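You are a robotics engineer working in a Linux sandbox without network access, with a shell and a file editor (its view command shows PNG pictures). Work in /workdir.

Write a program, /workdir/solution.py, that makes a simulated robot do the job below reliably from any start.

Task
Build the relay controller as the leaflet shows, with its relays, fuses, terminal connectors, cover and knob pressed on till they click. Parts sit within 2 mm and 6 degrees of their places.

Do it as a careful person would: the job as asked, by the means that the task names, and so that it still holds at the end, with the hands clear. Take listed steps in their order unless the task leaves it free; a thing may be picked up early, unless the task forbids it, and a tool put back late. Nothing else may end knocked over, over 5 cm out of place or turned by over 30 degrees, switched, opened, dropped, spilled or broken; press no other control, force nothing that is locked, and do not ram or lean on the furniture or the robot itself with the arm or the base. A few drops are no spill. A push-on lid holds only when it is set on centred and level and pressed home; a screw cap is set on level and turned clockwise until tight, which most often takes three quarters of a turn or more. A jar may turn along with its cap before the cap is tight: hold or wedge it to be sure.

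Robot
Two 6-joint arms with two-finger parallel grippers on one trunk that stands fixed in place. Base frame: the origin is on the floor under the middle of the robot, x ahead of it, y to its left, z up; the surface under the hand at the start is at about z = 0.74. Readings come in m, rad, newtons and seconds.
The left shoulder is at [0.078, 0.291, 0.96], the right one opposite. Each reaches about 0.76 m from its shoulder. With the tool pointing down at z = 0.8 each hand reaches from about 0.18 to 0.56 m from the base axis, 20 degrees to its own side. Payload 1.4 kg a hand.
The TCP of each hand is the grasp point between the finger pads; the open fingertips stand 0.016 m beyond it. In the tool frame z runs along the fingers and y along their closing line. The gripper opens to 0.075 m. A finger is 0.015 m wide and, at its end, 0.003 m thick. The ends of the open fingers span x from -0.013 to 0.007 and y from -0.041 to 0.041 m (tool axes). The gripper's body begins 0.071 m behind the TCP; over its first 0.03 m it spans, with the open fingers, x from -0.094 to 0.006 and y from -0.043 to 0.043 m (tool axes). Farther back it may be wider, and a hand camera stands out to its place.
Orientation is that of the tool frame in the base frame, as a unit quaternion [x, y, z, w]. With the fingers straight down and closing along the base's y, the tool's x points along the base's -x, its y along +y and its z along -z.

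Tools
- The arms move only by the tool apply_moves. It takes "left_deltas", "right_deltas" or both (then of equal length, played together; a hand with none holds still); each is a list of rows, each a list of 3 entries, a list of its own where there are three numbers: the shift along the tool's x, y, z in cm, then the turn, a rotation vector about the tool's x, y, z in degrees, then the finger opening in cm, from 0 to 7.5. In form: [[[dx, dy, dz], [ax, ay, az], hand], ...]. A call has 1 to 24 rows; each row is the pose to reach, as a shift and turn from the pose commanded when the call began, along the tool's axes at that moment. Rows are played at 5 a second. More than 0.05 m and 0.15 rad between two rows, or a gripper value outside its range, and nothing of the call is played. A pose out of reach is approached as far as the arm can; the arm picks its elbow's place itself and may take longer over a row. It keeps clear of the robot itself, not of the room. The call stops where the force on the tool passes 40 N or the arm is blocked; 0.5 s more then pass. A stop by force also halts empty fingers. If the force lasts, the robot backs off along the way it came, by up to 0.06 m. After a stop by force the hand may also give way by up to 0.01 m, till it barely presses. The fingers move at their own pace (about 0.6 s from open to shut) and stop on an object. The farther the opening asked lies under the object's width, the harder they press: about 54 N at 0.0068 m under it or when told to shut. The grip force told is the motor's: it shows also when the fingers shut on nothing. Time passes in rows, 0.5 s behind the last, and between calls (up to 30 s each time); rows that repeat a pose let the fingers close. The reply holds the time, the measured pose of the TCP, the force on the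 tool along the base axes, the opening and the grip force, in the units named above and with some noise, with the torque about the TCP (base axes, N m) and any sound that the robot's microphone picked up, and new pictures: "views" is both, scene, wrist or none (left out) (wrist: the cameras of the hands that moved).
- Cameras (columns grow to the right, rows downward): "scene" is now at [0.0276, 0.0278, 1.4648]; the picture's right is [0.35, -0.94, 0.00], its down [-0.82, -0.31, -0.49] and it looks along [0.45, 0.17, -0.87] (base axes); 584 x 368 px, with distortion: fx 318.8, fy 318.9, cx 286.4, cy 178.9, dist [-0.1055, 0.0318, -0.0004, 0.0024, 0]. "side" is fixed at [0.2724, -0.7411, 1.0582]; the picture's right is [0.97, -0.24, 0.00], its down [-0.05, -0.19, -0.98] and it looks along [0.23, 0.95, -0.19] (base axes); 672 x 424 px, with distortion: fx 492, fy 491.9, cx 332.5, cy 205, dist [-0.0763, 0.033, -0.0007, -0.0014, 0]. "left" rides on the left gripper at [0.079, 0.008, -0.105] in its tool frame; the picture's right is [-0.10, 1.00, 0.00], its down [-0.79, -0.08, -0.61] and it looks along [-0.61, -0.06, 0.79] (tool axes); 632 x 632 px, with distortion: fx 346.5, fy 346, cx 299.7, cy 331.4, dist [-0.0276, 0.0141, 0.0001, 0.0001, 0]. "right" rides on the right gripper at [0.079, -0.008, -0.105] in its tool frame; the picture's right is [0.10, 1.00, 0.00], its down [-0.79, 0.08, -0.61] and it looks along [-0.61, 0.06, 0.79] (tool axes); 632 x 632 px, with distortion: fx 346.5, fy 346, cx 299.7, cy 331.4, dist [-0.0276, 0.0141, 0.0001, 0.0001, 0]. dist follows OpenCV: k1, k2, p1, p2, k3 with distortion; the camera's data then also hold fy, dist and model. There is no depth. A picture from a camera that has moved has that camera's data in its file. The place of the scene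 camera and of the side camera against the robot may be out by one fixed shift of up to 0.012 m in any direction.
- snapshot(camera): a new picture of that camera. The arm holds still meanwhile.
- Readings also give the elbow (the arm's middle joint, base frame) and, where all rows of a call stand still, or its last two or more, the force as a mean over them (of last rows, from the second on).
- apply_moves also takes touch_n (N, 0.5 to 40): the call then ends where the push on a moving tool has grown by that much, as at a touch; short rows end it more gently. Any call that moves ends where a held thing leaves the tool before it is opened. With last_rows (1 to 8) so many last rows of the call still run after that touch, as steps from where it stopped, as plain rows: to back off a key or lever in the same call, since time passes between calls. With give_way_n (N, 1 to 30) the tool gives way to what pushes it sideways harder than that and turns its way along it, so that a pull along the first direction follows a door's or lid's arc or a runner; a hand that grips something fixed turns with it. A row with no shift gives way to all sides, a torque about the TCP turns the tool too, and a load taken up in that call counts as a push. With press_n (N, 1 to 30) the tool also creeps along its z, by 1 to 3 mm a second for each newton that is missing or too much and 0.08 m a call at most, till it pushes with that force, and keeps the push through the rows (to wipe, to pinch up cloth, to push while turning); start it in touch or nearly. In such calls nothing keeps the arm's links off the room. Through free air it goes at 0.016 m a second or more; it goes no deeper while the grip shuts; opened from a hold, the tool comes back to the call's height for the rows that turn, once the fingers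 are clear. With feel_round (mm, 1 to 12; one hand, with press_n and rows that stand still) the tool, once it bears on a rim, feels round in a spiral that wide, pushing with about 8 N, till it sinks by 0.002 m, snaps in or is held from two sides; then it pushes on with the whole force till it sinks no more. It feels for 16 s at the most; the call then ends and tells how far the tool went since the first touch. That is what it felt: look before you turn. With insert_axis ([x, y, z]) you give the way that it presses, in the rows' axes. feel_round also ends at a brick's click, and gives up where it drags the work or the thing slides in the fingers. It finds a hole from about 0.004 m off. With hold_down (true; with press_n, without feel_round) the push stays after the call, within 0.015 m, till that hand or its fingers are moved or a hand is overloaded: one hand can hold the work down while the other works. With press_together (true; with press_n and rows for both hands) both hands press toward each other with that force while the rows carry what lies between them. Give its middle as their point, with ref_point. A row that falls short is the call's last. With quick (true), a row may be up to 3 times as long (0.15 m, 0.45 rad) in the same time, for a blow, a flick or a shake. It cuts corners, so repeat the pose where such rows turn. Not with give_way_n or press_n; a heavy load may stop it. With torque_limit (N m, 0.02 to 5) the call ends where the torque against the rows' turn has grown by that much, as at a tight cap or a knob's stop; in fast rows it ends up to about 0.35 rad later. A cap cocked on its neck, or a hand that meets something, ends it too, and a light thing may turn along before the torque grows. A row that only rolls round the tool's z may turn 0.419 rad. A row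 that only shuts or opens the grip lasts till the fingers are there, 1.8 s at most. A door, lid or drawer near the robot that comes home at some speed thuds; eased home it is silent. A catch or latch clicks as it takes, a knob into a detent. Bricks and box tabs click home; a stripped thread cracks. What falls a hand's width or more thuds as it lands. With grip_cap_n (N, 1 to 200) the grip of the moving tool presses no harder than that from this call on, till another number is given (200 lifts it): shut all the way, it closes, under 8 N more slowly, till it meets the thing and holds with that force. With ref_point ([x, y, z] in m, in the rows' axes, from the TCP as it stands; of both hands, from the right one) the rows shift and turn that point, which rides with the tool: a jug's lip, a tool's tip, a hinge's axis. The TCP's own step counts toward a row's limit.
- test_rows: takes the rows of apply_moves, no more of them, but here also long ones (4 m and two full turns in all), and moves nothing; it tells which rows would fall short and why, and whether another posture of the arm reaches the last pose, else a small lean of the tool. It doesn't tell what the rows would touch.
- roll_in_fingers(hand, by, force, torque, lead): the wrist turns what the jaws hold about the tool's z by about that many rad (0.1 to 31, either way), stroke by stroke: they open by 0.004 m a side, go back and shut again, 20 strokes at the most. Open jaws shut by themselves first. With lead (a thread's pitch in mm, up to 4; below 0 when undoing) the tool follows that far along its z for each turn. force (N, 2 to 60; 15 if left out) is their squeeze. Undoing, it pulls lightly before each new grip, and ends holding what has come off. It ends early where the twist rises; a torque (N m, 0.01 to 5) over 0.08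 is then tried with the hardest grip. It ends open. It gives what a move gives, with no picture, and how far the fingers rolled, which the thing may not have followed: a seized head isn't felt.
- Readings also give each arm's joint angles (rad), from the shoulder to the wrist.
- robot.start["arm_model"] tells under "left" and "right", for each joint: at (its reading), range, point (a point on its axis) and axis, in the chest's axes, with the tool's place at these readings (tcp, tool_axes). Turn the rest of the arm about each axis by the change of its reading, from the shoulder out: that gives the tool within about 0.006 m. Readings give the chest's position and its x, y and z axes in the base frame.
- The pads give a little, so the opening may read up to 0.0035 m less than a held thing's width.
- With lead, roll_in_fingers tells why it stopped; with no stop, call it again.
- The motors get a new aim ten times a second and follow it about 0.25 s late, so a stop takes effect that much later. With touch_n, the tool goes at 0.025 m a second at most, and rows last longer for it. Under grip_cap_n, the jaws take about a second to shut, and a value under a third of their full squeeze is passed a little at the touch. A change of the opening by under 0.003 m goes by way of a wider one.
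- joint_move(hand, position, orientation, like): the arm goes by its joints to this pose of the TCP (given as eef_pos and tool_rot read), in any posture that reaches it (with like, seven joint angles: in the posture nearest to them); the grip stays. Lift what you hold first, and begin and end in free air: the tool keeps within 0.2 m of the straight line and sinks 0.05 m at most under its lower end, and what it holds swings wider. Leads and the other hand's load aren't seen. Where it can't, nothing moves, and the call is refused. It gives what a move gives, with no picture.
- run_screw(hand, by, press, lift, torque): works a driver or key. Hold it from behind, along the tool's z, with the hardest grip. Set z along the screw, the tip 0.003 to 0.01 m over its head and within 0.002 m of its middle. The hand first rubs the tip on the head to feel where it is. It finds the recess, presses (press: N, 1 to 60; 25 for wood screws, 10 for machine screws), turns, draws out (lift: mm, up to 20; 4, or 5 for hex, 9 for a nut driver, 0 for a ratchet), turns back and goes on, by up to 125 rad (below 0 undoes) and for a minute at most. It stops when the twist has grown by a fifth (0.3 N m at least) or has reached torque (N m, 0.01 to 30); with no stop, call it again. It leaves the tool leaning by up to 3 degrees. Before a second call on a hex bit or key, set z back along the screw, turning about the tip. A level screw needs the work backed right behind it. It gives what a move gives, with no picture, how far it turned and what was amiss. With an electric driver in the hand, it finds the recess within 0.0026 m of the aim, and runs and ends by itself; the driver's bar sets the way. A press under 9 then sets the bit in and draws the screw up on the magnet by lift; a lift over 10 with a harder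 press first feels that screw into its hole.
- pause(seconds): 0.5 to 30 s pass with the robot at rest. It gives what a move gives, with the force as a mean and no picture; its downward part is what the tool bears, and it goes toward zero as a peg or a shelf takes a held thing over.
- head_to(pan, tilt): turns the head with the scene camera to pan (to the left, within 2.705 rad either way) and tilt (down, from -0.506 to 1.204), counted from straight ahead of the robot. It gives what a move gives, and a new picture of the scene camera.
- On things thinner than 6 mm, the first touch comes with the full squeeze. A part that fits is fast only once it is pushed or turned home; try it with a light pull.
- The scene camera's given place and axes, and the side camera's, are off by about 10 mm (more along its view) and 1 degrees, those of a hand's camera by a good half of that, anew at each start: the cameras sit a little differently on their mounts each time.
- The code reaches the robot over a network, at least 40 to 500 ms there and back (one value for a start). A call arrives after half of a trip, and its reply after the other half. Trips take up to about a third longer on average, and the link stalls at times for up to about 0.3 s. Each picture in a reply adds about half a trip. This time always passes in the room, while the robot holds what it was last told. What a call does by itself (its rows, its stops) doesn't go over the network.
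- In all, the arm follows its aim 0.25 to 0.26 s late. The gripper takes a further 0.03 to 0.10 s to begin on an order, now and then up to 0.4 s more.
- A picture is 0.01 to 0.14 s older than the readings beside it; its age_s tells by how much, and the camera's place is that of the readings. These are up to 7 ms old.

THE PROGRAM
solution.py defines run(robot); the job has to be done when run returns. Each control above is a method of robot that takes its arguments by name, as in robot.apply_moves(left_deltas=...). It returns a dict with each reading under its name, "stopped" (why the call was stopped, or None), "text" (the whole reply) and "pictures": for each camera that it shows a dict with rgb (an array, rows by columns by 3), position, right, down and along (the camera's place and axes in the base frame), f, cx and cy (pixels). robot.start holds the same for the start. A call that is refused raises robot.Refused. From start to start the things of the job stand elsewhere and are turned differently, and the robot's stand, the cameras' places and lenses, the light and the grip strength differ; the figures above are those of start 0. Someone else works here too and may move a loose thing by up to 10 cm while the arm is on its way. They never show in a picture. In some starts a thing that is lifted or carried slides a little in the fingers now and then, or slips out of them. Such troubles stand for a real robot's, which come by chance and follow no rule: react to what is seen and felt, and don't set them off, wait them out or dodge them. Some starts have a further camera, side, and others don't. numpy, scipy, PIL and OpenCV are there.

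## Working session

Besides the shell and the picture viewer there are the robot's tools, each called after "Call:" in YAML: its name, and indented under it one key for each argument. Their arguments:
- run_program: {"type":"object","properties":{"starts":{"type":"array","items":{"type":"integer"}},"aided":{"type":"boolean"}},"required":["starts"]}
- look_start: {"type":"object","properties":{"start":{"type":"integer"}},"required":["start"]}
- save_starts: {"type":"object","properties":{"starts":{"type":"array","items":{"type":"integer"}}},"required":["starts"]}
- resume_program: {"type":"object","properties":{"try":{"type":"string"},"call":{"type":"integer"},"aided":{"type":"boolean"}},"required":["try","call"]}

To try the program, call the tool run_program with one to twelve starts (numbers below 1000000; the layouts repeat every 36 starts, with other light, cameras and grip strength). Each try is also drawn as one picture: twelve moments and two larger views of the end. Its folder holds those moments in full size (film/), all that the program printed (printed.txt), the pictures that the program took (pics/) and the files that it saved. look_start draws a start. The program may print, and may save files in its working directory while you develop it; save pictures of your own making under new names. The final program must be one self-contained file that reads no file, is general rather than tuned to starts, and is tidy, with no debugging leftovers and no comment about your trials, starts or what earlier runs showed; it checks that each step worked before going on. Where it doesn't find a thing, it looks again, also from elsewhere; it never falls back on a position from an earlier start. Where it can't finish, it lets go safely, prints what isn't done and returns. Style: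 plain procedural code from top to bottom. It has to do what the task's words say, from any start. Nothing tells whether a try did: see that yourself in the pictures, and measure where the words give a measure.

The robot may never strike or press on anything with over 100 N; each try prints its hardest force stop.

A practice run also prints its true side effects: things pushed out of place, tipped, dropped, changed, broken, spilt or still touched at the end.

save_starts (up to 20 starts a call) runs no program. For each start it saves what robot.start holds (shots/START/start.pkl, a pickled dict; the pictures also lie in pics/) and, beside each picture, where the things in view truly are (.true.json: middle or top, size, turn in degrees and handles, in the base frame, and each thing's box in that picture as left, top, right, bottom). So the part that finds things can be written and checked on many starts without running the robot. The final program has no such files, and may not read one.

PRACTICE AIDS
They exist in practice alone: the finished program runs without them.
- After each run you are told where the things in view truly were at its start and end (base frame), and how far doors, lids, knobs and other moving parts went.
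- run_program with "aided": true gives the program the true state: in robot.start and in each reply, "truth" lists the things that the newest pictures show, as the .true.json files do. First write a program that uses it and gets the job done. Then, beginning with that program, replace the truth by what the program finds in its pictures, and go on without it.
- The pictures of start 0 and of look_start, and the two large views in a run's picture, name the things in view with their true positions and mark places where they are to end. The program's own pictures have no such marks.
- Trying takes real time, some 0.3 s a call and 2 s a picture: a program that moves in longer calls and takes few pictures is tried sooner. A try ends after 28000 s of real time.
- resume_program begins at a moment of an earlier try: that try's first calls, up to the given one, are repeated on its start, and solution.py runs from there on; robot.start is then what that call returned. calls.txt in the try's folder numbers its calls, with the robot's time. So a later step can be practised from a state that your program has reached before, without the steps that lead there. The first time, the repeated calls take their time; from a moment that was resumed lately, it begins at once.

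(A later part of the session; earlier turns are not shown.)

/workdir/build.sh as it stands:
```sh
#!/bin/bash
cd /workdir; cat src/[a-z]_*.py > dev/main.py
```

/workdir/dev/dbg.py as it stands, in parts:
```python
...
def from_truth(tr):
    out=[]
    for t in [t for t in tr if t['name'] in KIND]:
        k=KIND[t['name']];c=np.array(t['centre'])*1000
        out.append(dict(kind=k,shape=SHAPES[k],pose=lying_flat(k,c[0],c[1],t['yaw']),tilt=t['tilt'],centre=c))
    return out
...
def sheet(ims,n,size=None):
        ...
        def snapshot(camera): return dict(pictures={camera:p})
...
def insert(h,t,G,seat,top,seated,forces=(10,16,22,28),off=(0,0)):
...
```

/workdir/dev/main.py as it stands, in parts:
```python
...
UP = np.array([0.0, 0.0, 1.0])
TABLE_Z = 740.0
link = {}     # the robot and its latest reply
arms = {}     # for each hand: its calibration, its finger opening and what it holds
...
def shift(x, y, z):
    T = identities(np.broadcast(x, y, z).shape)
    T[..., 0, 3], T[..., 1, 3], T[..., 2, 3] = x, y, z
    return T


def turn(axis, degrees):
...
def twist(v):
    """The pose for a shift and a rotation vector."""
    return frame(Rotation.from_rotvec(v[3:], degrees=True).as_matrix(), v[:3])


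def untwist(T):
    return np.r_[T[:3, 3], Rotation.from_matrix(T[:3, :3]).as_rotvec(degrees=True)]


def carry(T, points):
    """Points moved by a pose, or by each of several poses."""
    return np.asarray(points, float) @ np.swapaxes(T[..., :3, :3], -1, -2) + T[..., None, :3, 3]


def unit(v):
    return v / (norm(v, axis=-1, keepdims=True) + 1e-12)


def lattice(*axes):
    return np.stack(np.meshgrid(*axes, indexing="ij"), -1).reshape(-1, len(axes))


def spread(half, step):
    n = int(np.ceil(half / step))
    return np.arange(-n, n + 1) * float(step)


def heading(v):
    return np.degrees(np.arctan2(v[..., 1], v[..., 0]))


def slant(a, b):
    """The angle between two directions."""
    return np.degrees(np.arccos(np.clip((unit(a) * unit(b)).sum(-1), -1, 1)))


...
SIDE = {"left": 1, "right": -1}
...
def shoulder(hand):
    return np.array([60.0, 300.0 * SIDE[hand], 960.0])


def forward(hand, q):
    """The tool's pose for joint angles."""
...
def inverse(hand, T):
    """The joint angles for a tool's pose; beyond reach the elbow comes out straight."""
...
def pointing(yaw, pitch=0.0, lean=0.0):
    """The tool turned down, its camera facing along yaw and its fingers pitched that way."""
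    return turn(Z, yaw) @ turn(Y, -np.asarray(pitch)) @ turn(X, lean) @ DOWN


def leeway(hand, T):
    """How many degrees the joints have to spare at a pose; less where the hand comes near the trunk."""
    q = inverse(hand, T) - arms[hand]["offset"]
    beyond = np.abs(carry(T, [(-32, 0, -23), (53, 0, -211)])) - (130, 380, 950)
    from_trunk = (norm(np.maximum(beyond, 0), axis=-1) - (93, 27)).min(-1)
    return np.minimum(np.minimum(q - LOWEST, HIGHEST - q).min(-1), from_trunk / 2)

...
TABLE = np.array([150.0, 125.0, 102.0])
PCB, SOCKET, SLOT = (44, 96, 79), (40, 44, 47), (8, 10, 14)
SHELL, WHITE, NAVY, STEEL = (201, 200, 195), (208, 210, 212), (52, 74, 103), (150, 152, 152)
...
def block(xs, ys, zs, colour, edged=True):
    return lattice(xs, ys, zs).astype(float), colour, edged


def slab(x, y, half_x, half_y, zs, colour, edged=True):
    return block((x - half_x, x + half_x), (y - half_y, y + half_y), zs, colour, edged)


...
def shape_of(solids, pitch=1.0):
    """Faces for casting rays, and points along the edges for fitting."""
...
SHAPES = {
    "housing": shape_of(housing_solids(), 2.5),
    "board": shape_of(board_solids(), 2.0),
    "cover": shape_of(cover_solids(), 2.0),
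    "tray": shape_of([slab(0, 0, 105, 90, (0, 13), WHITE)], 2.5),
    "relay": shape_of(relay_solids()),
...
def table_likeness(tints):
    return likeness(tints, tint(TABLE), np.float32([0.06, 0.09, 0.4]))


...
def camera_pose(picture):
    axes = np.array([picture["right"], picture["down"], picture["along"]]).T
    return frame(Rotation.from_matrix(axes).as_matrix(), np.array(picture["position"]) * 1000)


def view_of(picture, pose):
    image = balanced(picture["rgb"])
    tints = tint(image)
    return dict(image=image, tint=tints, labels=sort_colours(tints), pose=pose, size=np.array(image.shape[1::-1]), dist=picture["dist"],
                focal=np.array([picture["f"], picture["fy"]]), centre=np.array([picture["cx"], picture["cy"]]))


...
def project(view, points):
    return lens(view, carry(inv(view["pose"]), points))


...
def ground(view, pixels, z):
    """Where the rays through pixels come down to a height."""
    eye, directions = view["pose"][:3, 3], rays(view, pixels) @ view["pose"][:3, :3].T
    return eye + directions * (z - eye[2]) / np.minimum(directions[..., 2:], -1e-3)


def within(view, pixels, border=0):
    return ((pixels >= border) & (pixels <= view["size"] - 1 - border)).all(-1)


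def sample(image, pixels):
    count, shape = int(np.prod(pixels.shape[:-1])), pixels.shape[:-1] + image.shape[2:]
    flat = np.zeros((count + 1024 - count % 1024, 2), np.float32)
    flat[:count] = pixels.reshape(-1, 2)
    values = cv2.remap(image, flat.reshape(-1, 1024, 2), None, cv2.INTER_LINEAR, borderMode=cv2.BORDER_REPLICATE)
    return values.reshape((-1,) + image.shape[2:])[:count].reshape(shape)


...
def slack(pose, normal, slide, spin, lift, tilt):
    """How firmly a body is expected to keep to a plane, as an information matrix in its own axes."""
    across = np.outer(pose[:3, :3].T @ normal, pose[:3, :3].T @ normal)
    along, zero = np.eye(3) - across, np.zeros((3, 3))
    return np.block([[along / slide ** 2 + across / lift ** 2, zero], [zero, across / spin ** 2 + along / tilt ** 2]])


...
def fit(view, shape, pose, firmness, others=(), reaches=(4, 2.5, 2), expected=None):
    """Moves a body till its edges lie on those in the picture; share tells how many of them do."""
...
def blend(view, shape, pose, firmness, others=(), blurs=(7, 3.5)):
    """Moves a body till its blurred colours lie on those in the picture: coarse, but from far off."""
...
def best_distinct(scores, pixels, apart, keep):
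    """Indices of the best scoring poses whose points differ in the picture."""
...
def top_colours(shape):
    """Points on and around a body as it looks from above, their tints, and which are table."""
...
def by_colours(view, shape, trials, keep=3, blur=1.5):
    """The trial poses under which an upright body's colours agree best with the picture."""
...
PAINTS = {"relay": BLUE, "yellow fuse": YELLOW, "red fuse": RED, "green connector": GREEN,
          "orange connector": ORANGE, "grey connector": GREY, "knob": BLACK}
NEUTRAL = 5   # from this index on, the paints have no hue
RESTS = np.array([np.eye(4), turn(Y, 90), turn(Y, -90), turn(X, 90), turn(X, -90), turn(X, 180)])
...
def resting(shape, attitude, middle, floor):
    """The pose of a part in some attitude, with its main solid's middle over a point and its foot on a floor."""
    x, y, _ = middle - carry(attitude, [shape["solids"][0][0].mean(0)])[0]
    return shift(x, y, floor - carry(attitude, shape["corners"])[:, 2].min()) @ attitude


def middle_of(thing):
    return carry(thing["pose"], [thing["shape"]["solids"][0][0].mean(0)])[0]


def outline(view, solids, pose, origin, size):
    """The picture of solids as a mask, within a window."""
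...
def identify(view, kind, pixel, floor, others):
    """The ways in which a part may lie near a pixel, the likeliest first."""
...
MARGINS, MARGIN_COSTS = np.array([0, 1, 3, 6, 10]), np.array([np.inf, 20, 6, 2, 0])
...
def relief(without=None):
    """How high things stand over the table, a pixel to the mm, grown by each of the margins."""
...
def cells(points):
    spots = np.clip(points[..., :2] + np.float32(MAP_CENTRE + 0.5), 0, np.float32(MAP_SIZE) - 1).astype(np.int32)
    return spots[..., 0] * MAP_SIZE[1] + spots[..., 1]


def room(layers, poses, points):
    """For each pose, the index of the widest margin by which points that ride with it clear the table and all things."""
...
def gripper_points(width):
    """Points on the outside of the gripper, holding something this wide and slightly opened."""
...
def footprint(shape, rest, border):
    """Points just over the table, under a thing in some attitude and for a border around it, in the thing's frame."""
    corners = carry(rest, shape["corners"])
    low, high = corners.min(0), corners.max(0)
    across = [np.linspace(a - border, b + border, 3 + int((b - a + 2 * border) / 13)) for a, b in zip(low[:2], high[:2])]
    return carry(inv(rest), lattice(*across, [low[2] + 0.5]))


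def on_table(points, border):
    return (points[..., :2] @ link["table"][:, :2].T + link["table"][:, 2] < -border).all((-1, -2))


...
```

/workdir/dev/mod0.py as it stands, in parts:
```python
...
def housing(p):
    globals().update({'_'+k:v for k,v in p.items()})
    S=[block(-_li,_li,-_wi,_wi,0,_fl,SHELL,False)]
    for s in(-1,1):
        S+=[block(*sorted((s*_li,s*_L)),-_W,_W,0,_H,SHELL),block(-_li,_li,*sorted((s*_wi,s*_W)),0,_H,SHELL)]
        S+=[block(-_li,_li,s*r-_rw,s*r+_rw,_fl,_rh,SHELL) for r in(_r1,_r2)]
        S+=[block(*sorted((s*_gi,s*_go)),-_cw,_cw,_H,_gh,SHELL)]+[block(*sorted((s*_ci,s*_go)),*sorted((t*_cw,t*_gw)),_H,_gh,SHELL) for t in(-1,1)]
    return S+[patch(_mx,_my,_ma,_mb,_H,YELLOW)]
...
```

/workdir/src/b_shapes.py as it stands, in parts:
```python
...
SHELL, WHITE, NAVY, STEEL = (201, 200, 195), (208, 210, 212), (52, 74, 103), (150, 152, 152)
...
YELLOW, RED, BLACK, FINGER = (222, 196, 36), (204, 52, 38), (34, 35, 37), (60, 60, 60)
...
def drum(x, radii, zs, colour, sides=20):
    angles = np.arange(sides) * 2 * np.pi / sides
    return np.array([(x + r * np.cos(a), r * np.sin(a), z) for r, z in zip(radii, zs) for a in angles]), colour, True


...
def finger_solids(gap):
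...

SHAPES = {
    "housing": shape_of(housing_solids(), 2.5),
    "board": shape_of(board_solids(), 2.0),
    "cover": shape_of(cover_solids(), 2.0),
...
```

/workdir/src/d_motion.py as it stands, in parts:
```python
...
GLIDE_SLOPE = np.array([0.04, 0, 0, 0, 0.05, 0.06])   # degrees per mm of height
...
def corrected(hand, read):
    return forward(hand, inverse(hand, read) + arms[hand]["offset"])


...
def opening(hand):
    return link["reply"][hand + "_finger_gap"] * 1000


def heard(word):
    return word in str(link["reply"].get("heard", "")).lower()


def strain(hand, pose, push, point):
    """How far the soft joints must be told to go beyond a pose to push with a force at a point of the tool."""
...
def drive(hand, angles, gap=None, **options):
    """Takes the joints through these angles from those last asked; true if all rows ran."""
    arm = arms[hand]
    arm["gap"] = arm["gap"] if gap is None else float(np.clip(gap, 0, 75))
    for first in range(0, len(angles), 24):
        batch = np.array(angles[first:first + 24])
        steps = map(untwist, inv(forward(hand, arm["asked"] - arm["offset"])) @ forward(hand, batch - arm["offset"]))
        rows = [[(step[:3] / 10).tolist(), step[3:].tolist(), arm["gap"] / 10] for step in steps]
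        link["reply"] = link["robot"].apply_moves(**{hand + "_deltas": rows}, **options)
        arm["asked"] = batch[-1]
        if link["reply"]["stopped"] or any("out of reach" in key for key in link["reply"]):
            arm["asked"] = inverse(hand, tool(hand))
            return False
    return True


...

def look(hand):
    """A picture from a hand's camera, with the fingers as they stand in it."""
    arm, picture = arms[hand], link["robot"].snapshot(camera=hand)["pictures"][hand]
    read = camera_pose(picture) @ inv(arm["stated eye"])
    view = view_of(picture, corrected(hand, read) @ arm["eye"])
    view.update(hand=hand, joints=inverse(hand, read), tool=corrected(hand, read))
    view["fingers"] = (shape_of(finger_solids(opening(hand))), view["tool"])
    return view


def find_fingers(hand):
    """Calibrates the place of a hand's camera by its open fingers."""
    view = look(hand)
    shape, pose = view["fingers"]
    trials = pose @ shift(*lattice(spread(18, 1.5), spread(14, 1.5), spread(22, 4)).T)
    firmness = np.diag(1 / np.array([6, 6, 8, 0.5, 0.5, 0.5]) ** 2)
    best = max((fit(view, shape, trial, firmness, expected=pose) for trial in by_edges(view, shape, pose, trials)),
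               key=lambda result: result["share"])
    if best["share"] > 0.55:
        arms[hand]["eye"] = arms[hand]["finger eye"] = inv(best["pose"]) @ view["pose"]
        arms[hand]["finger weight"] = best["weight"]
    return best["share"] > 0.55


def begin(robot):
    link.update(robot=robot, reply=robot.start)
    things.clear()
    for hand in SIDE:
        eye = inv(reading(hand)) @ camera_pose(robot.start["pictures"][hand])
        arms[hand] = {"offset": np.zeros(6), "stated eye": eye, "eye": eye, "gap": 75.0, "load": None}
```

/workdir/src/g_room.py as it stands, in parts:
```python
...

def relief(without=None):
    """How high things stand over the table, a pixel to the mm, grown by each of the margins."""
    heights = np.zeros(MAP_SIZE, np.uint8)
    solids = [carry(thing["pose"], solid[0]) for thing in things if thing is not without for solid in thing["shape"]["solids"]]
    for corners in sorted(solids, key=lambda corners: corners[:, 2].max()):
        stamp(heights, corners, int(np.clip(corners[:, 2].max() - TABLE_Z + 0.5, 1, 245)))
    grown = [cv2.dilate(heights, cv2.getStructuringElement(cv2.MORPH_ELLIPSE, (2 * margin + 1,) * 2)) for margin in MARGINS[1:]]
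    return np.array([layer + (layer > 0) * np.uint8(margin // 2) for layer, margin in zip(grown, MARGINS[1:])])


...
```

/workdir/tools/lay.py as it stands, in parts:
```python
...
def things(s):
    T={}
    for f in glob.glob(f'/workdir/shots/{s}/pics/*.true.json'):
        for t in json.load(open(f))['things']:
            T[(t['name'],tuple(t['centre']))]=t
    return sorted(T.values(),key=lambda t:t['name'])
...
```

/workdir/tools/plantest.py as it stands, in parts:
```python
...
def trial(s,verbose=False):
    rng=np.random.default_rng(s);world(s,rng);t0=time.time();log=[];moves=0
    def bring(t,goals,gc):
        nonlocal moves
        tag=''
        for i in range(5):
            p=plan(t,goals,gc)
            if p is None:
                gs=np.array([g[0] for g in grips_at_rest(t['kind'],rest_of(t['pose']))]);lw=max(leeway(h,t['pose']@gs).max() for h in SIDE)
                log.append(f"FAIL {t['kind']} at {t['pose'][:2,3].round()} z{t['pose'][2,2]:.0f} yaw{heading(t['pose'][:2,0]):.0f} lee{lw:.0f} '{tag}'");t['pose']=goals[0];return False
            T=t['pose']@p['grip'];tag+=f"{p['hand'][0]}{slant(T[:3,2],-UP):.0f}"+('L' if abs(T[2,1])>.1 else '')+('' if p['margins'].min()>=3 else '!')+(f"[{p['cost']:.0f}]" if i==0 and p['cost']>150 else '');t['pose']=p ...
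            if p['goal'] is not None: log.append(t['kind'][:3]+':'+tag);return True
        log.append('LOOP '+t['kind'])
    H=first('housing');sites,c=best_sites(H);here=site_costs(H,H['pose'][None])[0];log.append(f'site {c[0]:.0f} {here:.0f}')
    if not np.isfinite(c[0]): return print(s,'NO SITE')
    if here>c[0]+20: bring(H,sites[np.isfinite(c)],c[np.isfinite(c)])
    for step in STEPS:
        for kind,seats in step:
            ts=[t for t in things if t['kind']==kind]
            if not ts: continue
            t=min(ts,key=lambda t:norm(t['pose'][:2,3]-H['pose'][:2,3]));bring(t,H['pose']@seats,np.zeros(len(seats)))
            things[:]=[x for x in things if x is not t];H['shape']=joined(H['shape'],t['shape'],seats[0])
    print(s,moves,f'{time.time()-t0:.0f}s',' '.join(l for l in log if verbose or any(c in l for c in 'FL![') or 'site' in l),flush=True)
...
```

View /workdir/v.png

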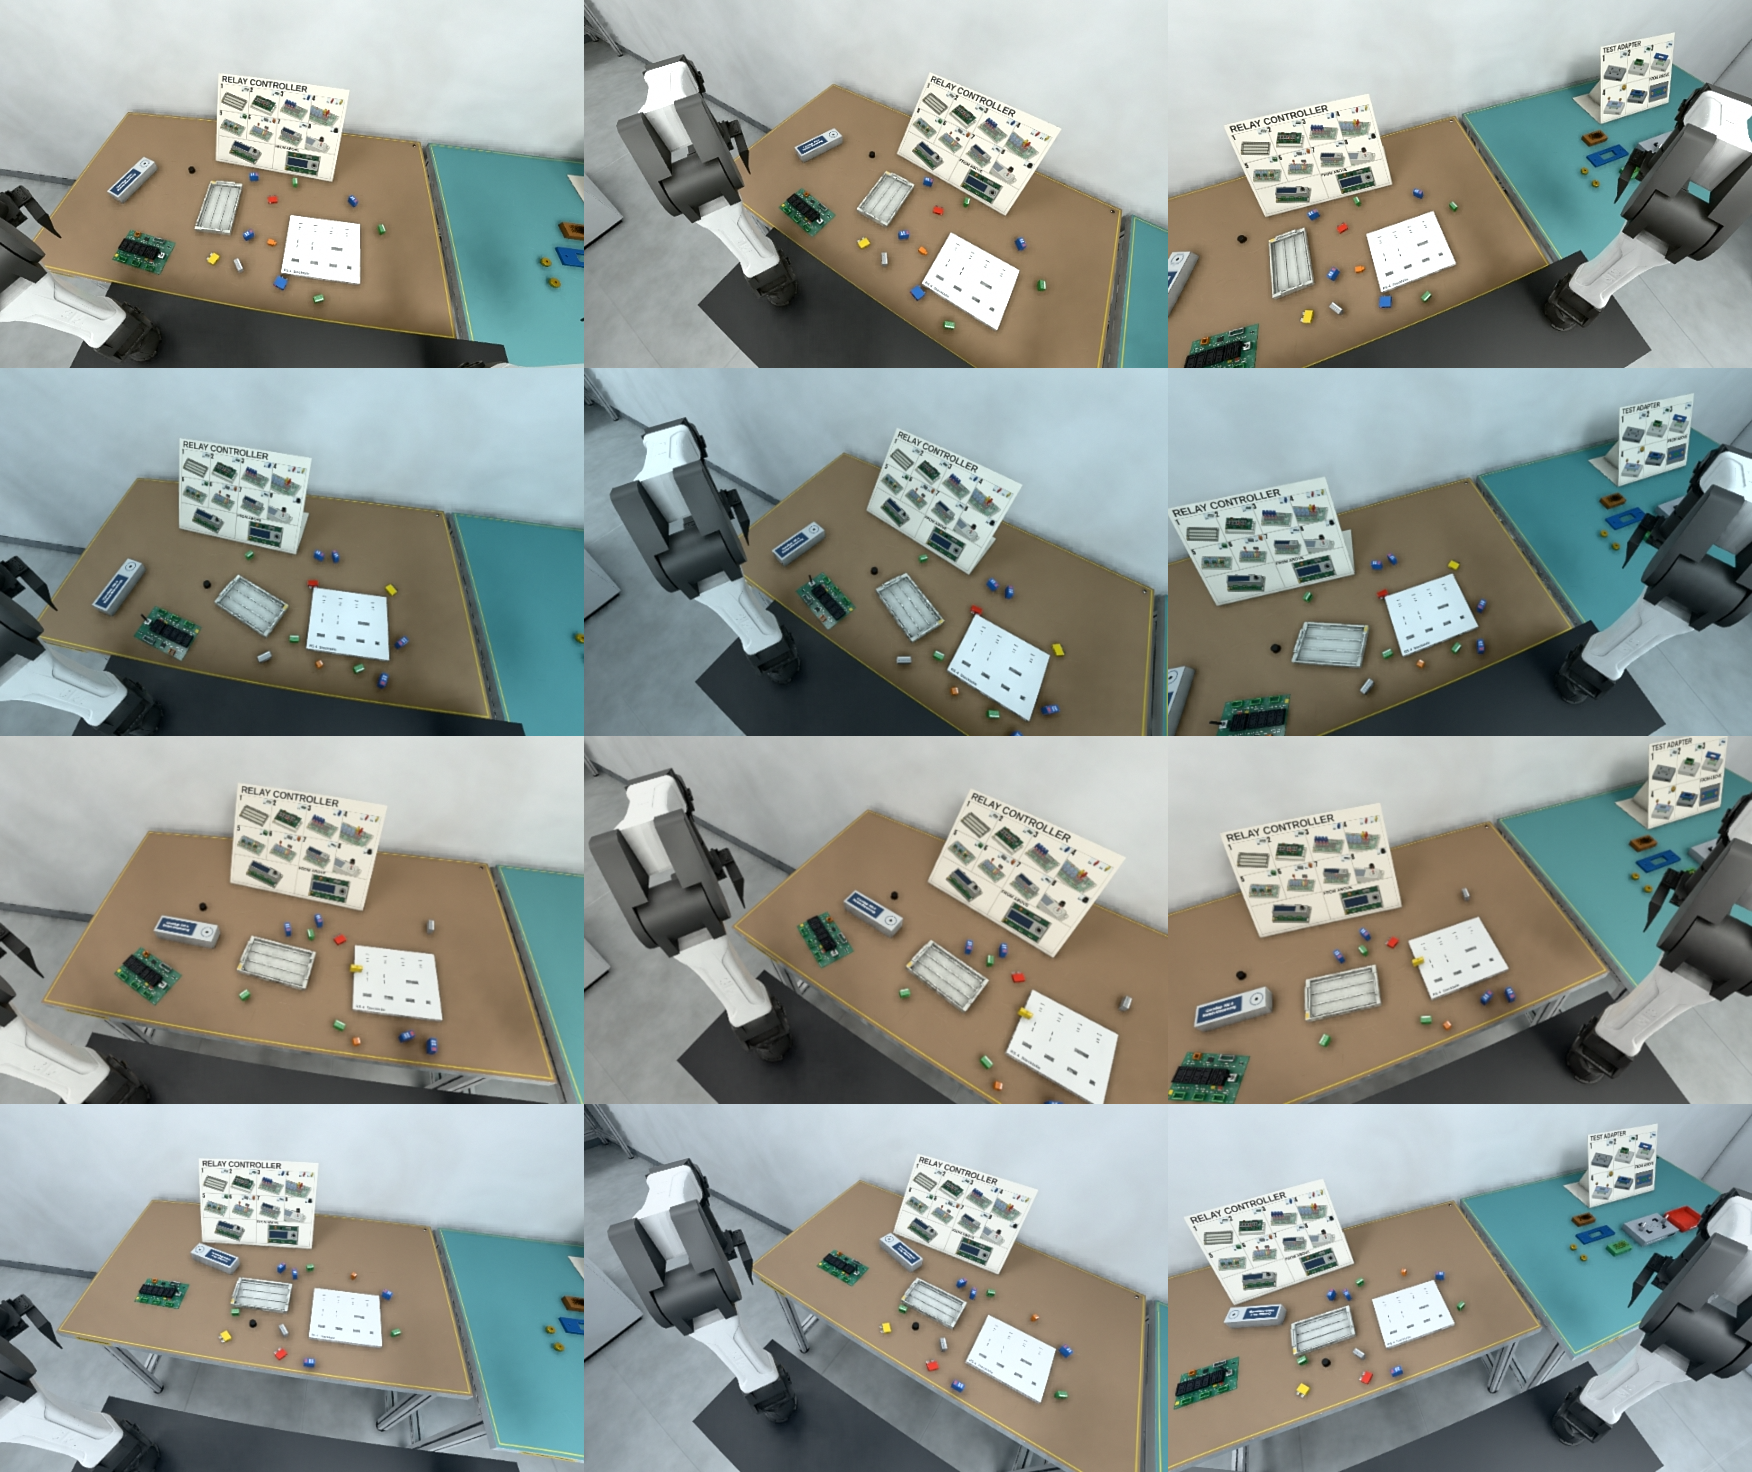

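```bash
cd /workdir; export OMP_NUM_THREADS=1 OPENBLAS_NUM_THREADS=1; cat > src/h_plan.py <<'E'


# ---------------------------------------------------------------- planning

BUILDER = "left"   # the hand that fits the parts; the other one only brings them within its reach
MOVE_COST, FUSE_PITCH = 30, -43
LARGE = ("housing", "board", "cover", "tray")
HANDLES = {"housing": slab(0, 0, 40, 16.5, (4, 8.9), SHELL), "board": slab(0, 0, 25, 17.2, (0, 10.7), SOCKET)}
DEPTHS = {"housing": [4.4], "board": [8], "cover": [13], "relay": [9], "knob": [11], "fuse": [14], "connector": [11, 6.5]}
WORK_ZONE = shape_of([block((-100, 175), (-68, 68), (0, 1), TABLE)], 12)   # around the housing, with room for the tilted hand


def family(kind):
    return kind.split()[-1]


def rest_of(pose):
    """The one of the plain attitudes that a pose is nearest to."""
    return RESTS[(RESTS[:, 2, :3] @ pose[2, :3]).argmax()]


def grip_on(corners, attitude, depth, pitch, lean=0, along=0):
    """The tool's pose and opening for gripping across a solid, seen in an attitude in which the fingers close along y."""
    box = carry(attitude, corners)
    (x, y, _), (length, width, _) = (box.min(0) + box.max(0)) / 2, np.ptp(box, axis=0)
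    share = np.clip(pitch / 43, -1, 1)
    x += along + share * (np.clip(length / 2 - 3.2, 0, 5) if pitch < 50 else 0) - 2 * (1 - abs(share))
    z = box[:, 2].max() - max(depth, 7 * bool(lean) + width / 2 * np.tan(np.radians(abs(lean)))) + 2.5 * abs(share)
    return inv(attitude) @ shift(x, y, z) @ pointing(0, pitch, lean) @ shift(-1.3, 0, -16), round(width)


def grips_at_rest(kind, rest, makeshift):
    """Ways to grip a thing that lies in some attitude: tool pose in its frame, width, cost, and whether it will do for fitting."""
    upright, sort, shape, grips = bool(rest[2, 2] > 0.5), family(kind), SHAPES[kind], []
    for yaw in range(0, 360, 180 if kind in LARGE else 15):
        attitude, askew = turn(Z, yaw) @ rest, 0 if sort == "knob" and upright else abs((yaw + 45) % 90 - 45)
        endwise = abs(attitude[1, 2]) > 0.75
        corners = shape["corners"] if endwise or askew else HANDLES.get(kind, shape["solids"][0])[0]
        depths = DEPTHS[sort] if upright else [min(np.ptp(carry(rest, corners)[:, 2]) - 1, 12)]
        pitches = [0, 32, 45, 52] * makeshift if askew else [0, 10, 20, -12, 32, 45, 52, FUSE_PITCH][:4 if sort == "board" else 6 if kind in LARGE else 7 + upright]
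        leans = [0, -14, 14, -22, 22] if sort == "cover" and makeshift else [0]
        for depth, pitch, lean, along in lattice(depths, pitches, leans, [0, -35, 35, -65, 65][:5 if sort == "cover" else 3 if kind in LARGE else 1]):
            grip, width = grip_on(corners, attitude, depth, pitch, lean, along)
            fits = upright and not (lean or along or askew) and (width > 20 or sort not in ("relay", "fuse"))
            fits = fits and (abs(pitch) <= 20 if kind in LARGE else pitch in (0, FUSE_PITCH * (sort == "fuse")))
            grips.append((grip, width, 25 * endwise + 4 * (depth < depths[0]) + abs(lean) + askew + abs(along) / 3, fits))
    if sort == "housing" and makeshift:
        for x, yaw, pitch in lattice([-85, 85], [-90, 90], [0, 20, 32, 45]):
            grips.append((*grip_on(slab(x, 0, 5, 9, (0, 16), SHELL)[0], turn(Z, yaw), 11, pitch), 40, False))
    return grips


def efforts(hand, layers, poses, grips, widths):
    """How awkward it is for a hand to hold a thing at each pose in each grip, and the room that it has there."""
    tools = poses[:, None] @ grips
    cost, grades, spare = np.full(tools.shape[:2], np.inf), np.zeros(tools.shape[:2], int), np.zeros(tools.shape[:2])
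    steep = tools[..., 2, 2] < -0.6
    spare[steep] = np.minimum(leeway(hand, tools[steep]), leeway(hand, shift(0, 0, 25) @ tools[steep]))
    for width in np.unique(widths):
        chosen = (spare > 0.5) & (widths == width)
        if chosen.any():
            grades[chosen] = room(layers, tools[chosen], gripper_points(width))
            cost[chosen] = MARGIN_COSTS[grades[chosen]] + 60 / (spare[chosen] + 1) + slant(tools[chosen][:, :3, 2], -UP) / 6
    return cost, grades


def free_places(thing, layers, rests, wanted=lambda spots: True):
    """Poses at which a thing may be set down on the table in some attitudes, with room to grip it anew."""
    spots, shape = lattice(np.arange(235.0, 540, 12), np.arange(-230.0, 680, 12)), thing["shape"]
    free = cv2.distanceTransform((layers[0] == 0).astype(np.uint8), cv2.DIST_L2, 3).take(cells(spots))
    free = np.minimum(free, 90) * on_table(spots[:, None], 45) * wanted(spots)
    spots = spots[[k for k in best_distinct(free - norm(spots - (330, 120), axis=1) / 40, spots[:, None], 50, 26) if free[k] > 0]]
    poses = []
    for rest in rests:
        turned = np.array([resting(shape, turn(Z, yaw) @ rest, np.zeros(3), TABLE_Z) for yaw in range(0, 360, 30)])
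        placed, foot = (shift(*spots.T, 0)[:, None] @ turned).reshape(-1, 4, 4), footprint(shape, rest, 6)
        poses.append(placed[(room(layers, placed, foot) == len(layers)) & on_table(carry(placed, foot), 10)])
    return np.concatenate(poses)


def plan(thing, goals, goal_costs, fitting):
    """The first move on the cheapest way, by way of free places, to bring a thing to one of the goal poses; or None."""
    layers, rest, count = relief(thing), rest_of(thing["pose"]), len(goals)
    rests = [RESTS[0]] if rest[2, 2] > 0.5 else [RESTS[0], rest] if rest[2, 2] > -0.5 else RESTS[[0, 1, 5]]
    for staged, makeshift, enough in ((False, False, 2 * MOVE_COST), (True, False, 7 * MOVE_COST), (True, True, np.inf)):
        grips, widths, costs, fits = map(np.array, zip(*[grip for each in rests for grip in grips_at_rest(thing["kind"], each, makeshift)]))
        poses = np.concatenate([goals, [thing["pose"]]] + ([free_places(thing, layers, rests)] if staged else []))
        cost, grades = map(np.array, zip(*[efforts(hand, layers, poses, grips, widths) for hand in SIDE]))
        if fitting:
            cost[:, :count] += np.where(fits & (np.array(list(SIDE)) == BUILDER)[:, None, None], 0, np.inf)
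        left_to_do = np.r_[goal_costs - np.min(goal_costs), np.full(len(poses) - count, np.inf)]
        for _ in range(4):
            onward = cost + left_to_do[:, None] + costs
            onward[:, count] = np.inf
            total = cost + onward.min(1, keepdims=True) + MOVE_COST
            left_to_do[count:] = total.min((0, 2))[count:]
        if left_to_do[count] < enough:
            hand, grip = np.unravel_index(total[:, count].argmin(), (len(SIDE), len(grips)))
            target = onward[hand, :, grip].argmin()
            return dict(hand=list(SIDE)[hand], grip=grips[grip], width=widths[grip], target=poses[target], cost=left_to_do[count],
                        goal=target if target < count else None, margins=MARGINS[grades[hand, [count, target], grip]])
    return None


def distance_to_zone(sites, points):
    """How far the nearest of some points lies outside the work zone of a housing at each site."""
    local = carry(inv(sites), points)[..., :2]
    return norm(np.maximum(0, np.maximum(WORK_ZONE["low"][:2] - local, local - WORK_ZONE["high"][:2])), axis=-1).min(-1)


def outskirts(thing):
    return carry(thing["pose"], thing["shape"]["points"][::7])


def site_costs(housing, sites):
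    """How ill each pose of the housing suits the work to be done on it, counting what would have to be cleared away."""
    out = sites[:, :2, 3] - shoulder(BUILDER)[:2]
    cost = ((norm(out, axis=1) - 375) / 18) ** 2 + (np.einsum("ni,ni->n", unit(out), sites[:, :2, 0]) / 0.17) ** 2
    tools = np.concatenate([shift(np.array([20, 37]), 0, 27) @ pointing(180, FUSE_PITCH) @ shift(0, 0, -16)]
                           + [shift(x, y, 42) @ pointing(np.array([0, 180])) for x in (-60, 60) for y in (-41, 41)])
    cost += 150 / np.maximum(leeway(BUILDER, sites[:, None] @ tools).min(1), 1e-3)
    cost[~on_table(carry(sites, housing["shape"]["corners"]), 20)] = np.inf
    for thing in things:
        if thing is not housing:
            distance = distance_to_zone(sites, outskirts(thing))
            cost += np.where(distance > 0, 6 * np.exp(-distance / 15), {"tray": 1e4, "leaflet": 1e4, "board": 70, "cover": 60}.get(thing["kind"], 30))
    return cost


def best_sites(housing):
    """The poses for the housing that suit the work best, and their costs."""
    radius, bearing, yaw = lattice(np.arange(320, 461, 14), np.arange(-50, 51, 2.5), [-105, -90, -75, 75, 90, 105]).T
    sites = shift(*shoulder(BUILDER)[:2], TABLE_Z) @ turn(Z, bearing) @ shift(radius, 0, 0) @ turn(Z, yaw)
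    cost = site_costs(housing, sites)
    chosen = best_distinct(-cost, carry(sites, [(-90, 0, 0), (90, 0, 0)]), 30, 8)
    return sites[chosen], cost[chosen]
E
./build.sh; python - <<'E'
p='tools/plantest.py';s=open(p).read()
s=s.replace("def bring(t,goals,gc):","def bring(t,goals,gc,fitting=True):").replace("plan(t,goals,gc)","plan(t,goals,gc,fitting)").replace("rest_of(t['pose']))]","rest_of(t['pose']),True)]")
s=s.replace("    if here>c[0]+20: bring(H,sites[np.isfinite(c)],c[np.isfinite(c)])\n","""    site=sites[0] if here>c[0]+20 else H['pose']
    for t in list(things):
        if t is not H and distance_to_zone(site,outskirts(t))==0:
            g=free_places(t,relief(t),[rest_of(t['pose'])],lambda sp:distance_to_zone(site,np.c_[sp,0*sp[:,0]][:,None])>np.ptp(t['shape']['corners'],axis=0).max()/2+20);log.append('CLEAR');bring(t,g,norm(g[:,:2,3]-(330,250),axis=1)/30,False)
    if here>c[0]+20: bring(H,site[None],c[:1],False)
""").replace("if not np.isfinite(c[0])","if c[0]>1e3")
open(p,'w').write(s)
E
(python tools/plantest.py $(seq 0 2 35) > /tmp/a & python tools/plantest.py $(seq 1 2 35) > /tmp/b; wait); sort -n /tmp/a /tmp/b
```

```text
0 19 3s site 76 160226 CLEAR
1 20 3s site 9 150061
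2 21 3s site 27 160030
3 22 4s site 13 150035
4 23 6s site 26 150093 rel:l10[152]l47l0 gre:r52!l0
5 21 3s site 23 101
6 24 5s site 18 10029
7 26 6s site 8 150074 rel:r0!l47l0
8 22 4s site 19 150087
9 20 3s site 17 150041
10 21 4s site 22 41 CLEAR
11 22 4s site 25 150043 rel:r47!l0
12 23 4s site 12 150117
13 22 4s site 7 150135
14 22 4s site 7 150116
15 22 4s site 75 150118 CLEAR yel:l47!
16 22 5s site 33 inf
17 25 5s site 67 160110 CLEAR
18 22 4s site 26 91
19 22 5s site 12 160083 cov:l47Ll0
20 24 5s site 74 150107 CLEAR
21 23 5s site 73 150153 CLEAR CLEAR yel:r45[162]r0l47 red:l47!
22 22 6s site 13 150042
23 24 5s site 19 203
24 22 4s site 11 150082
25 21 3s site 8 150126
26 22 4s site 28 160064
27 22 4s site 26 150108
28 26 6s site 8 150039
29 23 4s site 11 54
30 21 6s site 8 150039
31 21 4s site 10 10023
32 23 5s site 17 150069 cov:l14Ll0
33 24 8s site 45 150125 CLEAR
34 23 5s site 6 150151
35 22 5s site 11 150035 gre:l0!
```

```bash
cd /workdir; export OMP_NUM_THREADS=1 OPENBLAS_NUM_THREADS=1
python - <<'E'
import sys;sys.path.insert(0,'dev')
from dbg import *
for h in SIDE:
  arms[h]=dict(offset=np.zeros(6))
  for yaw,p in((0,0),(90,0),(-90,0),(0,47),(90,-43)):
    T=shift(430,300*SIDE[h],770)@pointing(yaw,p);print(h,yaw,p,carry(forward(h,inverse(h,T)+12*GLIDE_SLOPE),[(0,0,16)])[0]-carry(T,[(0,0,16)])[0])
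E
cat > src/e_calib.py <<'E'


# ---------------------------------------------------------------- finding large things

def lying_flat(kind, x, y, yaw):
    return shift(x, y, TABLE_Z - SHAPES[kind]["low"][2]) @ turn(Z, yaw)


def levelled(kind, pose):
    return lying_flat(kind, *pose[:2, 3], heading(pose[:2, 0]))


def best_fit(view, shape, trials, loose):
    """A large thing's best fit from among trial poses."""
    firmness, results = slack(trials[0], UP, 30, 15, *((15, 3) if loose else (4, 1))), []
    for trial in by_colours(view, shape, trials, blur=0.008 * view["size"][0] if view["hand"] else 1.5):
        rough = blend(view, shape, trial, firmness, view["screens"], (7, 3.5) if view["hand"] else (3, 1.5))
        results.append(fit(view, shape, rough, firmness, view["screens"], (6, 4, 2.5, 2) if view["hand"] else (3, 2, 2)))
        if results[-1]["share"] > 0.7:
            break
    return max(results, key=lambda result: result["share"])


def sight(view, thing, reach, loose=False):
    """Finds a large thing within reach of where it was."""
    x, y, yaw = lattice(spread(reach, 7), spread(reach, 7), spread(min(reach / 3, 42), 7)).T
    return best_fit(view, thing["shape"], thing["pose"] @ shift(x, y, 0) @ turn(Z, yaw), loose)


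def yellow_end(view, pose):
    """Above zero where the housing's yellow mark shows as a pose has it, below zero where it shows at the other end."""
    marks = carry(pose @ turn(Z, np.array([0, 180])), lattice([-87, -85], np.arange(-48, -33, 2), [16]))
    pixels = project(view, marks)
    yellow = (sample(view["tint"], pixels)[..., 1] > 0.45).mean(1) - 0.4
    return (yellow * within(view, pixels).all(1)) @ (1, -1)


# ---------------------------------------------------------------- calibrating the arms and cameras

def solve_calibration(sightings):
    """Joint offsets, camera mounts and landmark places that agree best with all sightings."""
    marks = list({id(s["thing"]): s["thing"] for s in sightings}.values())
    which = [[mark is s["thing"] for mark in marks].index(True) for s in sightings]
    noise = np.diag(np.array([1, 1, 1, 0.25, 0.25, 0.25]) ** 2)
    scales = [np.linalg.cholesky(inv(inv(s["weight"] + 1e-4 * np.eye(6)) + noise * (1 if s["hand"] else 16))).T for s in sightings]
    fingers = {hand: np.linalg.cholesky(arms[hand]["finger weight"] + 1e-6 * np.eye(6)).T for hand in SIDE}

    def unpack(v):
        offsets = {hand: v[12 * i:12 * i + 6] for i, hand in enumerate(SIDE)}
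        eyes = {hand: arms[hand]["stated eye"] @ twist(v[12 * i + 6:12 * i + 12]) for i, hand in enumerate(SIDE)}
        return offsets, eyes, twist(v[24:30]), [lying_flat(mark["kind"], *place) for mark, place in zip(marks, v[30:].reshape(-1, 3))]

    def misfits(v):
        offsets, eyes, head, places = unpack(v)
        errors = []
        for s, index, scale in zip(sightings, which, scales):
            camera = forward(s["hand"], s["stated"] + offsets[s["hand"]]) @ eyes[s["hand"]] if s["hand"] else s["stated"] @ head
            error = scale @ untwist(inv(camera @ s["seen"]) @ places[index])
            errors.append(error / (1 + error @ error / 12) ** 0.4)
        for i, hand in enumerate(SIDE):
            errors += [offsets[hand] / (1, 1.5, 1.5, 2, 2, 3), v[12 * i + 6:12 * i + 12] / (6, 6, 8, 0.4, 0.4, 0.4),
                       fingers[hand] @ untwist(arms[hand]["finger eye"] @ inv(eyes[hand]))]
        return np.concatenate(errors + [v[24:30] / (10, 10, 15, 1, 1, 1)])

    first = [np.r_[arms[hand]["offset"], untwist(inv(arms[hand]["stated eye"]) @ arms[hand]["eye"])] for hand in SIDE]
    first += [untwist(link["head"])] + [np.r_[mark["pose"][:2, 3], heading(mark["pose"][:2, 0])] for mark in marks]
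    result = least_squares(misfits, np.concatenate(first), max_nfev=12, x_scale="jac")
    offsets, eyes, link["head"], places = unpack(result.x)
    for hand in SIDE:
        arms[hand].update(offset=offsets[hand], eye=eyes[hand])
    for mark, place in zip(marks, places):
        mark["pose"] = place
    return norm(result.fun[:6 * len(sightings)].reshape(-1, 6), axis=1)


def sighting(view, thing, result):
    return dict(hand=view["hand"], stated=view["stated"], seen=inv(view["pose"]) @ result["pose"], weight=result["weight"], thing=thing)
E
python - <<'E'
p='src/d_motion.py';s=open(p).read()
a=s.index('def look(hand)');b=s.index('def find_fingers')
s=s[:a]+'''def look(hand):
    """A picture from a hand's camera, with the fingers as they stand in it."""
    arm, picture = arms[hand], link["robot"].snapshot(camera=hand)["pictures"][hand]
    read = camera_pose(picture) @ inv(arm["stated eye"])
    view = view_of(picture, corrected(hand, read) @ arm["eye"])
    view.update(hand=hand, stated=inverse(hand, read), tool=corrected(hand, read))
    view["screens"] = [(shape_of(finger_solids(opening(hand)) + [PALM]), view["tool"])]
    return view


def overview(pan, tilt):
    """A picture from the head's camera."""
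    link["reply"] = link["robot"].head_to(pan=pan, tilt=tilt)
    picture = link["reply"]["pictures"]["scene"]
    return dict(view_of(picture, camera_pose(picture) @ link["head"]), hand=None, stated=camera_pose(picture), screens=[])


'''+s[b:]
s=s.replace('shape, pose = view["fingers"]','shape, pose = shape_of(finger_solids(opening(hand))), view["tool"]')
s=s.replace('link.update(robot=robot, reply=robot.start)','link.update(robot=robot, reply=robot.start, head=np.eye(4), clicks=0)')
s=s.replace('''"eye": eye, "gap": 75.0, "load": None}''','''"eye": eye, "finger eye": eye,
                      "finger weight": np.zeros((6, 6)), "gap": 75.0, "load": None, "parked": False}''')
s=s.replace('''def heard(word):
    return word in str(link["reply"].get("heard", "")).lower()


''','')
s=s.replace('''        arm["asked"] = batch[-1]
''','''        link["clicks"] += any(word in str(link["reply"].get("heard")) for word in ("snap", "click"))
        arm["asked"] = batch[-1]
''')
open(p,'w').write(s)
p='src/b_shapes.py';s=open(p).read()
s=s.replace('''

SHAPES = {''','''

PALM = block((-94, 12), (-62, 62), (-103, -58), FINGER, False)
SHAPES = {''')
open(p,'w').write(s)
E
cat > src/j_world.py <<'E'


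# ---------------------------------------------------------------- keeping track of what is on the table

def known(kind):
    return [thing for thing in things if thing["kind"] == kind]


def forget(thing):
    things[:] = [other for other in things if other is not thing]


def bodies(chosen):
    return [(thing["shape"], thing["pose"]) for thing in chosen]


def roughly(kind, spot):
    """A small part of which only the place is known."""
    _, width, height = np.sort(SHAPES[kind]["high"] - SHAPES[kind]["low"])
    return dict(kind=kind, shape=shape_of([drum(0, [np.hypot(width, height) / 2 + 2] * 2, (0, height), PAINTS[kind], 10)], 3),
                pose=shift(spot[0], spot[1], TABLE_Z), sure=False)


def covered(view, hiding, border):
    """The pixels behind some bodies, or within some pixels of them."""
    mask = np.zeros(tuple(view["size"][::-1]), np.uint8)
    for shape, pose in hiding:
        if carry(inv(view["pose"]) @ pose, shape["corners"])[:, 2].max() > 20:
            mask |= outline(view, shape["solids"], pose, np.zeros(2), view["size"])
    return cv2.dilate(mask, np.ones((2 * border + 1,) * 2, np.uint8)) > 0


def in_plain_sight(view, points, hidden):
    pixels = project(view, points)
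    return within(view, pixels, 4) & (sample(hidden.astype(np.float32), pixels) < 0.5) & (carry(inv(view["pose"]), points)[..., 2] > 20)


def table_map(view):
    """Notes the table's outline; gives a grid of spots and how far each lies within something that stands on the table."""
    brown = cv2.morphologyEx((table_likeness(view["tint"]) > 0.2).astype(np.uint8), cv2.MORPH_OPEN, np.ones((3, 3)))
    _, regions, stats, _ = cv2.connectedComponentsWithStats(brown)
    rows, columns = np.nonzero(regions == 1 + stats[1:, cv2.CC_STAT_AREA].argmax())
    link["table"] = ConvexHull(ground(view, np.c_[columns, rows][::5], TABLE_Z)[:, :2]).equations
    spots = np.stack(np.meshgrid(np.arange(100.0, 1000, 6), np.arange(-600.0, 900, 6), TABLE_Z + 8, indexing="ij"), -1)[:, :, 0]
    taken = on_table(spots[:, :, None], 8) & (sample(brown.astype(np.float32), project(view, spots)) < 0.5)
    return spots, 6 * cv2.distanceTransform(cv2.medianBlur(taken.astype(np.uint8), 5), cv2.DIST_L2, 3)


def find_large(view, kind):
    """Seeks a large thing all over the table."""
    spots, depth = table_map(view)
    others = covered(view, bodies(thing for thing in things if thing["kind"] in LARGE and thing["kind"] != kind), 0)
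    half = min(SHAPES[kind]["high"][:2])
    chosen = (depth > 0.6 * half) & (depth < 1.3 * half + 20) & in_plain_sight(view, spots, others)
    x, y, _ = spots[::2, ::2][chosen[::2, ::2]].T
    if not len(x):
        return dict(share=0.0)
    trials = lying_flat(kind, x[:, None], y[:, None], np.arange(0, 180 if kind in ("tray", "housing") else 360, 12))
    return best_fit(view, (known(kind) or [dict(shape=SHAPES[kind])])[0]["shape"], trials.reshape(-1, 4, 4), True)


def find_leaflet(view):
    """Marks the ground under and behind the standing leaflet as out of bounds."""
    spots, depth = table_map(view)
    core = (depth > 26) & in_plain_sight(view, spots, covered(view, bodies(thing for thing in things if thing["kind"] in LARGE), 8))
    count, regions, stats, _ = cv2.connectedComponentsWithStats(core.astype(np.uint8))
    if count > 1:
        region = (regions == 1 + stats[1:, cv2.CC_STAT_AREA].argmax()).astype(np.uint8)
        corners = cv2.boxPoints(cv2.minAreaRect(spots[cv2.dilate(region, np.ones((9, 9))) * depth > 0][:, :2].astype(np.float32)))
        things[:] = [thing for thing in things if thing["kind"] != "leaflet"]
        solid = np.array([(x, y, z) for x, y in corners.astype(float) for z in (0, 240)]), WHITE, True
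        things.append(dict(kind="leaflet", shape=shape_of([solid], 3), pose=shift(0, 0, TABLE_Z)))


def blobs(view):
    """Kind, pixel and place of each patch of colour that may be a loose small part."""
    border, labels = 9 if view["hand"] else 2, view["labels"]
    hidden = covered(view, view["screens"] + bodies(thing for thing in things if thing["kind"] not in (*PAINTS, "tray")), border)
    neutral = (labels >= NEUTRAL) & ~covered(view, bodies(known("tray")), border)
    found = []
    for index, kind in enumerate(list(PAINTS)[:NEUTRAL] + [None]):
        mask = ((labels == index if kind else neutral) & ~hidden).astype(np.uint8)
        mask = cv2.morphologyEx(mask, cv2.MORPH_OPEN, np.ones((3 if view["hand"] else 1 + (kind is None),) * 2))
        count, regions, stats, centres = cv2.connectedComponentsWithStats(cv2.morphologyEx(mask, cv2.MORPH_CLOSE, np.ones((border + 1 | 1,) * 2)))
        spots = ground(view, centres[1:], TABLE_Z + 12)
        areas = stats[1:, cv2.CC_STAT_AREA] * (carry(inv(view["pose"]), spots)[:, 2] / view["focal"][0]) ** 2
        for k in np.nonzero((areas > (110 if kind else 220)) & (areas < 3500) & on_table(spots[:, None], 12))[0]:
            region = regions == k + 1
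            shade = kind or ("knob" if np.median(view["image"][region]) < 65 else "grey connector")
            found.append(dict(kind=shade, pixel=centres[k + 1], spot=spots[k], area=areas[k]))
            neutral &= cv2.dilate(region.astype(np.uint8), np.ones((border + 3 | 1,) * 2)) == 0
    return [blob for blob in found if not any(other["area"] > 2.5 * blob["area"] and norm(other["spot"] - blob["spot"]) < 17 for other in found)], hidden


def follow_large(view, thing):
    """Brings the pose of a large thing up to date, if enough of it is in the picture."""
    points, _, beside = top_colours(thing["shape"])
    points = carry(thing["pose"], points[~beside])
    shown = in_plain_sight(view, points, covered(view, view["screens"], 5))
    if shown.mean() < 0.25:
        return False
    bare = (sample(table_likeness(view["tint"]), project(view, points[shown])) > 0.3).mean()
    firmness = slack(thing["pose"], UP, 5, 3, 3, 1)
    result = fit(view, thing["shape"], thing["pose"], firmness, view["screens"], (8, 5, 3, 2) if view["hand"] else (3, 2))
    if result["share"] < 0.55 and (shown.mean() > 0.6 or bare > 0.2):
        result = sight(view, thing, 105 if bare > 0.2 else 21)
    if result["share"] >= 0.55:
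        thing["pose"] = levelled(thing["kind"], result["pose"])
    return result["share"] >= 0.55


def notice(view):
    """Brings what is known up to date with a picture; gives the things seen, small ones with their pixel."""
    seen = [thing for thing in things if thing["kind"] in LARGE and follow_large(view, thing)]
    found, hidden = blobs(view)
    unseen = [thing for thing in things if thing["kind"] in PAINTS]
    for blob in sorted(found, key=lambda blob: -blob["area"]):
        distances = [norm((middle_of(thing) - blob["spot"])[:2]) + 99 * (thing["kind"] != blob["kind"]) for thing in unseen]
        if min(distances, default=99) < 25:
            thing = unseen.pop(int(np.argmin(distances)))
            if not thing["sure"] or min(distances) > 12:
                thing.update(roughly(blob["kind"], blob["spot"]))
        else:
            thing = roughly(blob["kind"], blob["spot"])
            things.append(thing)
        thing["pixel"] = blob["pixel"]
        seen.append(thing)
    for thing in unseen:
        if in_plain_sight(view, middle_of(thing) + lattice([-7, 7], [-7, 7], [0]), hidden).all():
            forget(thing)
    return seen


def examine(view, thing):
    """Tells from a near picture just how a small part lies; true if it is such a part."""
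    near = [other for other in things if other is not thing and (other.get("sure") or other["kind"] in LARGE)
            and norm((outskirts(other) - middle_of(thing))[:, :2], axis=1).min() < 60]
    floor = TABLE_Z + relief(*(other for other in things if other["kind"] in PAINTS))[0].take(cells(middle_of(thing)))
    best = identify(view, thing["kind"], thing["pixel"], floor, view["screens"] + bodies(near))[0]
    if best["share"] > 0.4:
        rest = rest_of(best["pose"])
        thing.update(shape=SHAPES[thing["kind"]], pose=best["pose"])
        attitude = turn(Z, heading((best["pose"] @ inv(rest))[:2, 0])) @ rest
        thing.update(pose=resting(thing["shape"], attitude, middle_of(thing), floor), sure=True)
    return best["share"] > 0.4
E
sed -i 's/def relief(without=None):/def relief(*without):/; s/for thing in things if thing is not without for solid/for thing in things if not any(thing is other for other in without)\n              for solid/' src/g_room.py
./build.sh; cat > tools/surveytest.py <<'E'
import sys;sys.path.insert(0,'/workdir/dev')
from dbg import *
import lay
ims=[]
def go(name,pic,tr):
    things.clear();link['head']=np.eye(4);t0=time.time()
    v=dict(view_of(pic,camera_pose(pic)),hand=None,stated=camera_pose(pic),screens=[]);out=[];T=from_truth(tr)
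    for k in ('tray','board','cover','housing'):
        r=find_large(v,k)
        if r['share']>.45: things.append(dict(kind=k,shape=SHAPES[k],pose=levelled(k,r['pose'])))
        t=[t for t in T if t['kind']==k]
        if t and r['share']>0: e=untwist(inv(t[0]['pose'])@r['pose']);out.append(f"{k} {r['share']:.2f} d{norm(e[:2]):.0f} a{e[5]:.0f}")
    find_leaflet(v);notice(v);miss=[];used=set()
    for t in T:
        if t['kind'] in PAINTS:
            c=[(norm((middle_of(x)-t['centre'])[:2]),id(x)) for x in known(t['kind']) if id(x) not in used]
            if c and min(c)[0]<45: used.add(min(c)[1])
            else: miss.append(t['kind'])
    print(name,f'{time.time()-t0:.1f}s',out,'miss',miss,'extra',[(x['kind'],x['pose'][:2,3].round().tolist()) for x in things if x['kind'] in PAINTS and id(x) not in used],flush=True)
    im=np.clip(v['image'],0,255).astype(np.uint8)[:,:,::-1].copy()
    for x in things:
        P=project(v,carry(x['pose'],x['shape']['corners'][x['shape']['corners'][:,2]<(60 if x['kind']!='leaflet' else 1)]))
        cv2.polylines(im,[cv2.convexHull(P.astype(np.int32))],True,tuple(int(c) for c in PAINTS.get(x['kind'],(255,0,255))[::-1]))
    ims.append(im)
if __name__=='__main__':
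  for d in sorted(glob.glob('/workdir/runs/029*')):
    for pic,tr in pickle.load(open(d+'/survey.pkl','rb'))[:1]: go(d[-2:],pic,tr)
  cv2.imwrite('/workdir/v.png',sheet(ims,2))
E
python tools/surveytest.py
```

```text
left 0 0 [ 0.  -1.7  0. ]
left 90 0 [ 0.3 -1.2 -0.4]
left -90 0 [-0.3 -1.2  0.5]
left 0 47 [-0.  -1.8  0. ]
left 90 -43 [-0.5 -2.1 -1.4]
right 0 0 [0.  1.7 0. ]
right 90 0 [-0.3  1.2  0.5]
right -90 0 [ 0.3  1.2 -0.4]
right 0 47 [-0.   1.8  0. ]
right 90 -43 [0.4 2.2 1.4]
43 2.5s ['board 0.72 d15 a0', 'cover 0.98 d17 a0', 'housing 0.61 d19 a180'] miss ['knob'] extra []
46 3.6s ['board 0.68 d10 a-1', 'cover 0.99 d11 a0', 'housing 0.68 d9 a-1'] miss ['knob'] extra [('relay', [352.0, -251.0])]
65 2.8s ['board 0.70 d19 a0', 'cover 0.98 d18 a-1', 'housing 0.65 d22 a-180'] miss ['knob'] extra [('grey connector', [579.0, 90.0])]
91 2.1s ['board 0.73 d12 a1', 'cover 0.97 d21 a-1', 'housing 0.72 d12 a-179'] miss ['knob'] extra [('orange connector', [393.0, 244.0])]
```

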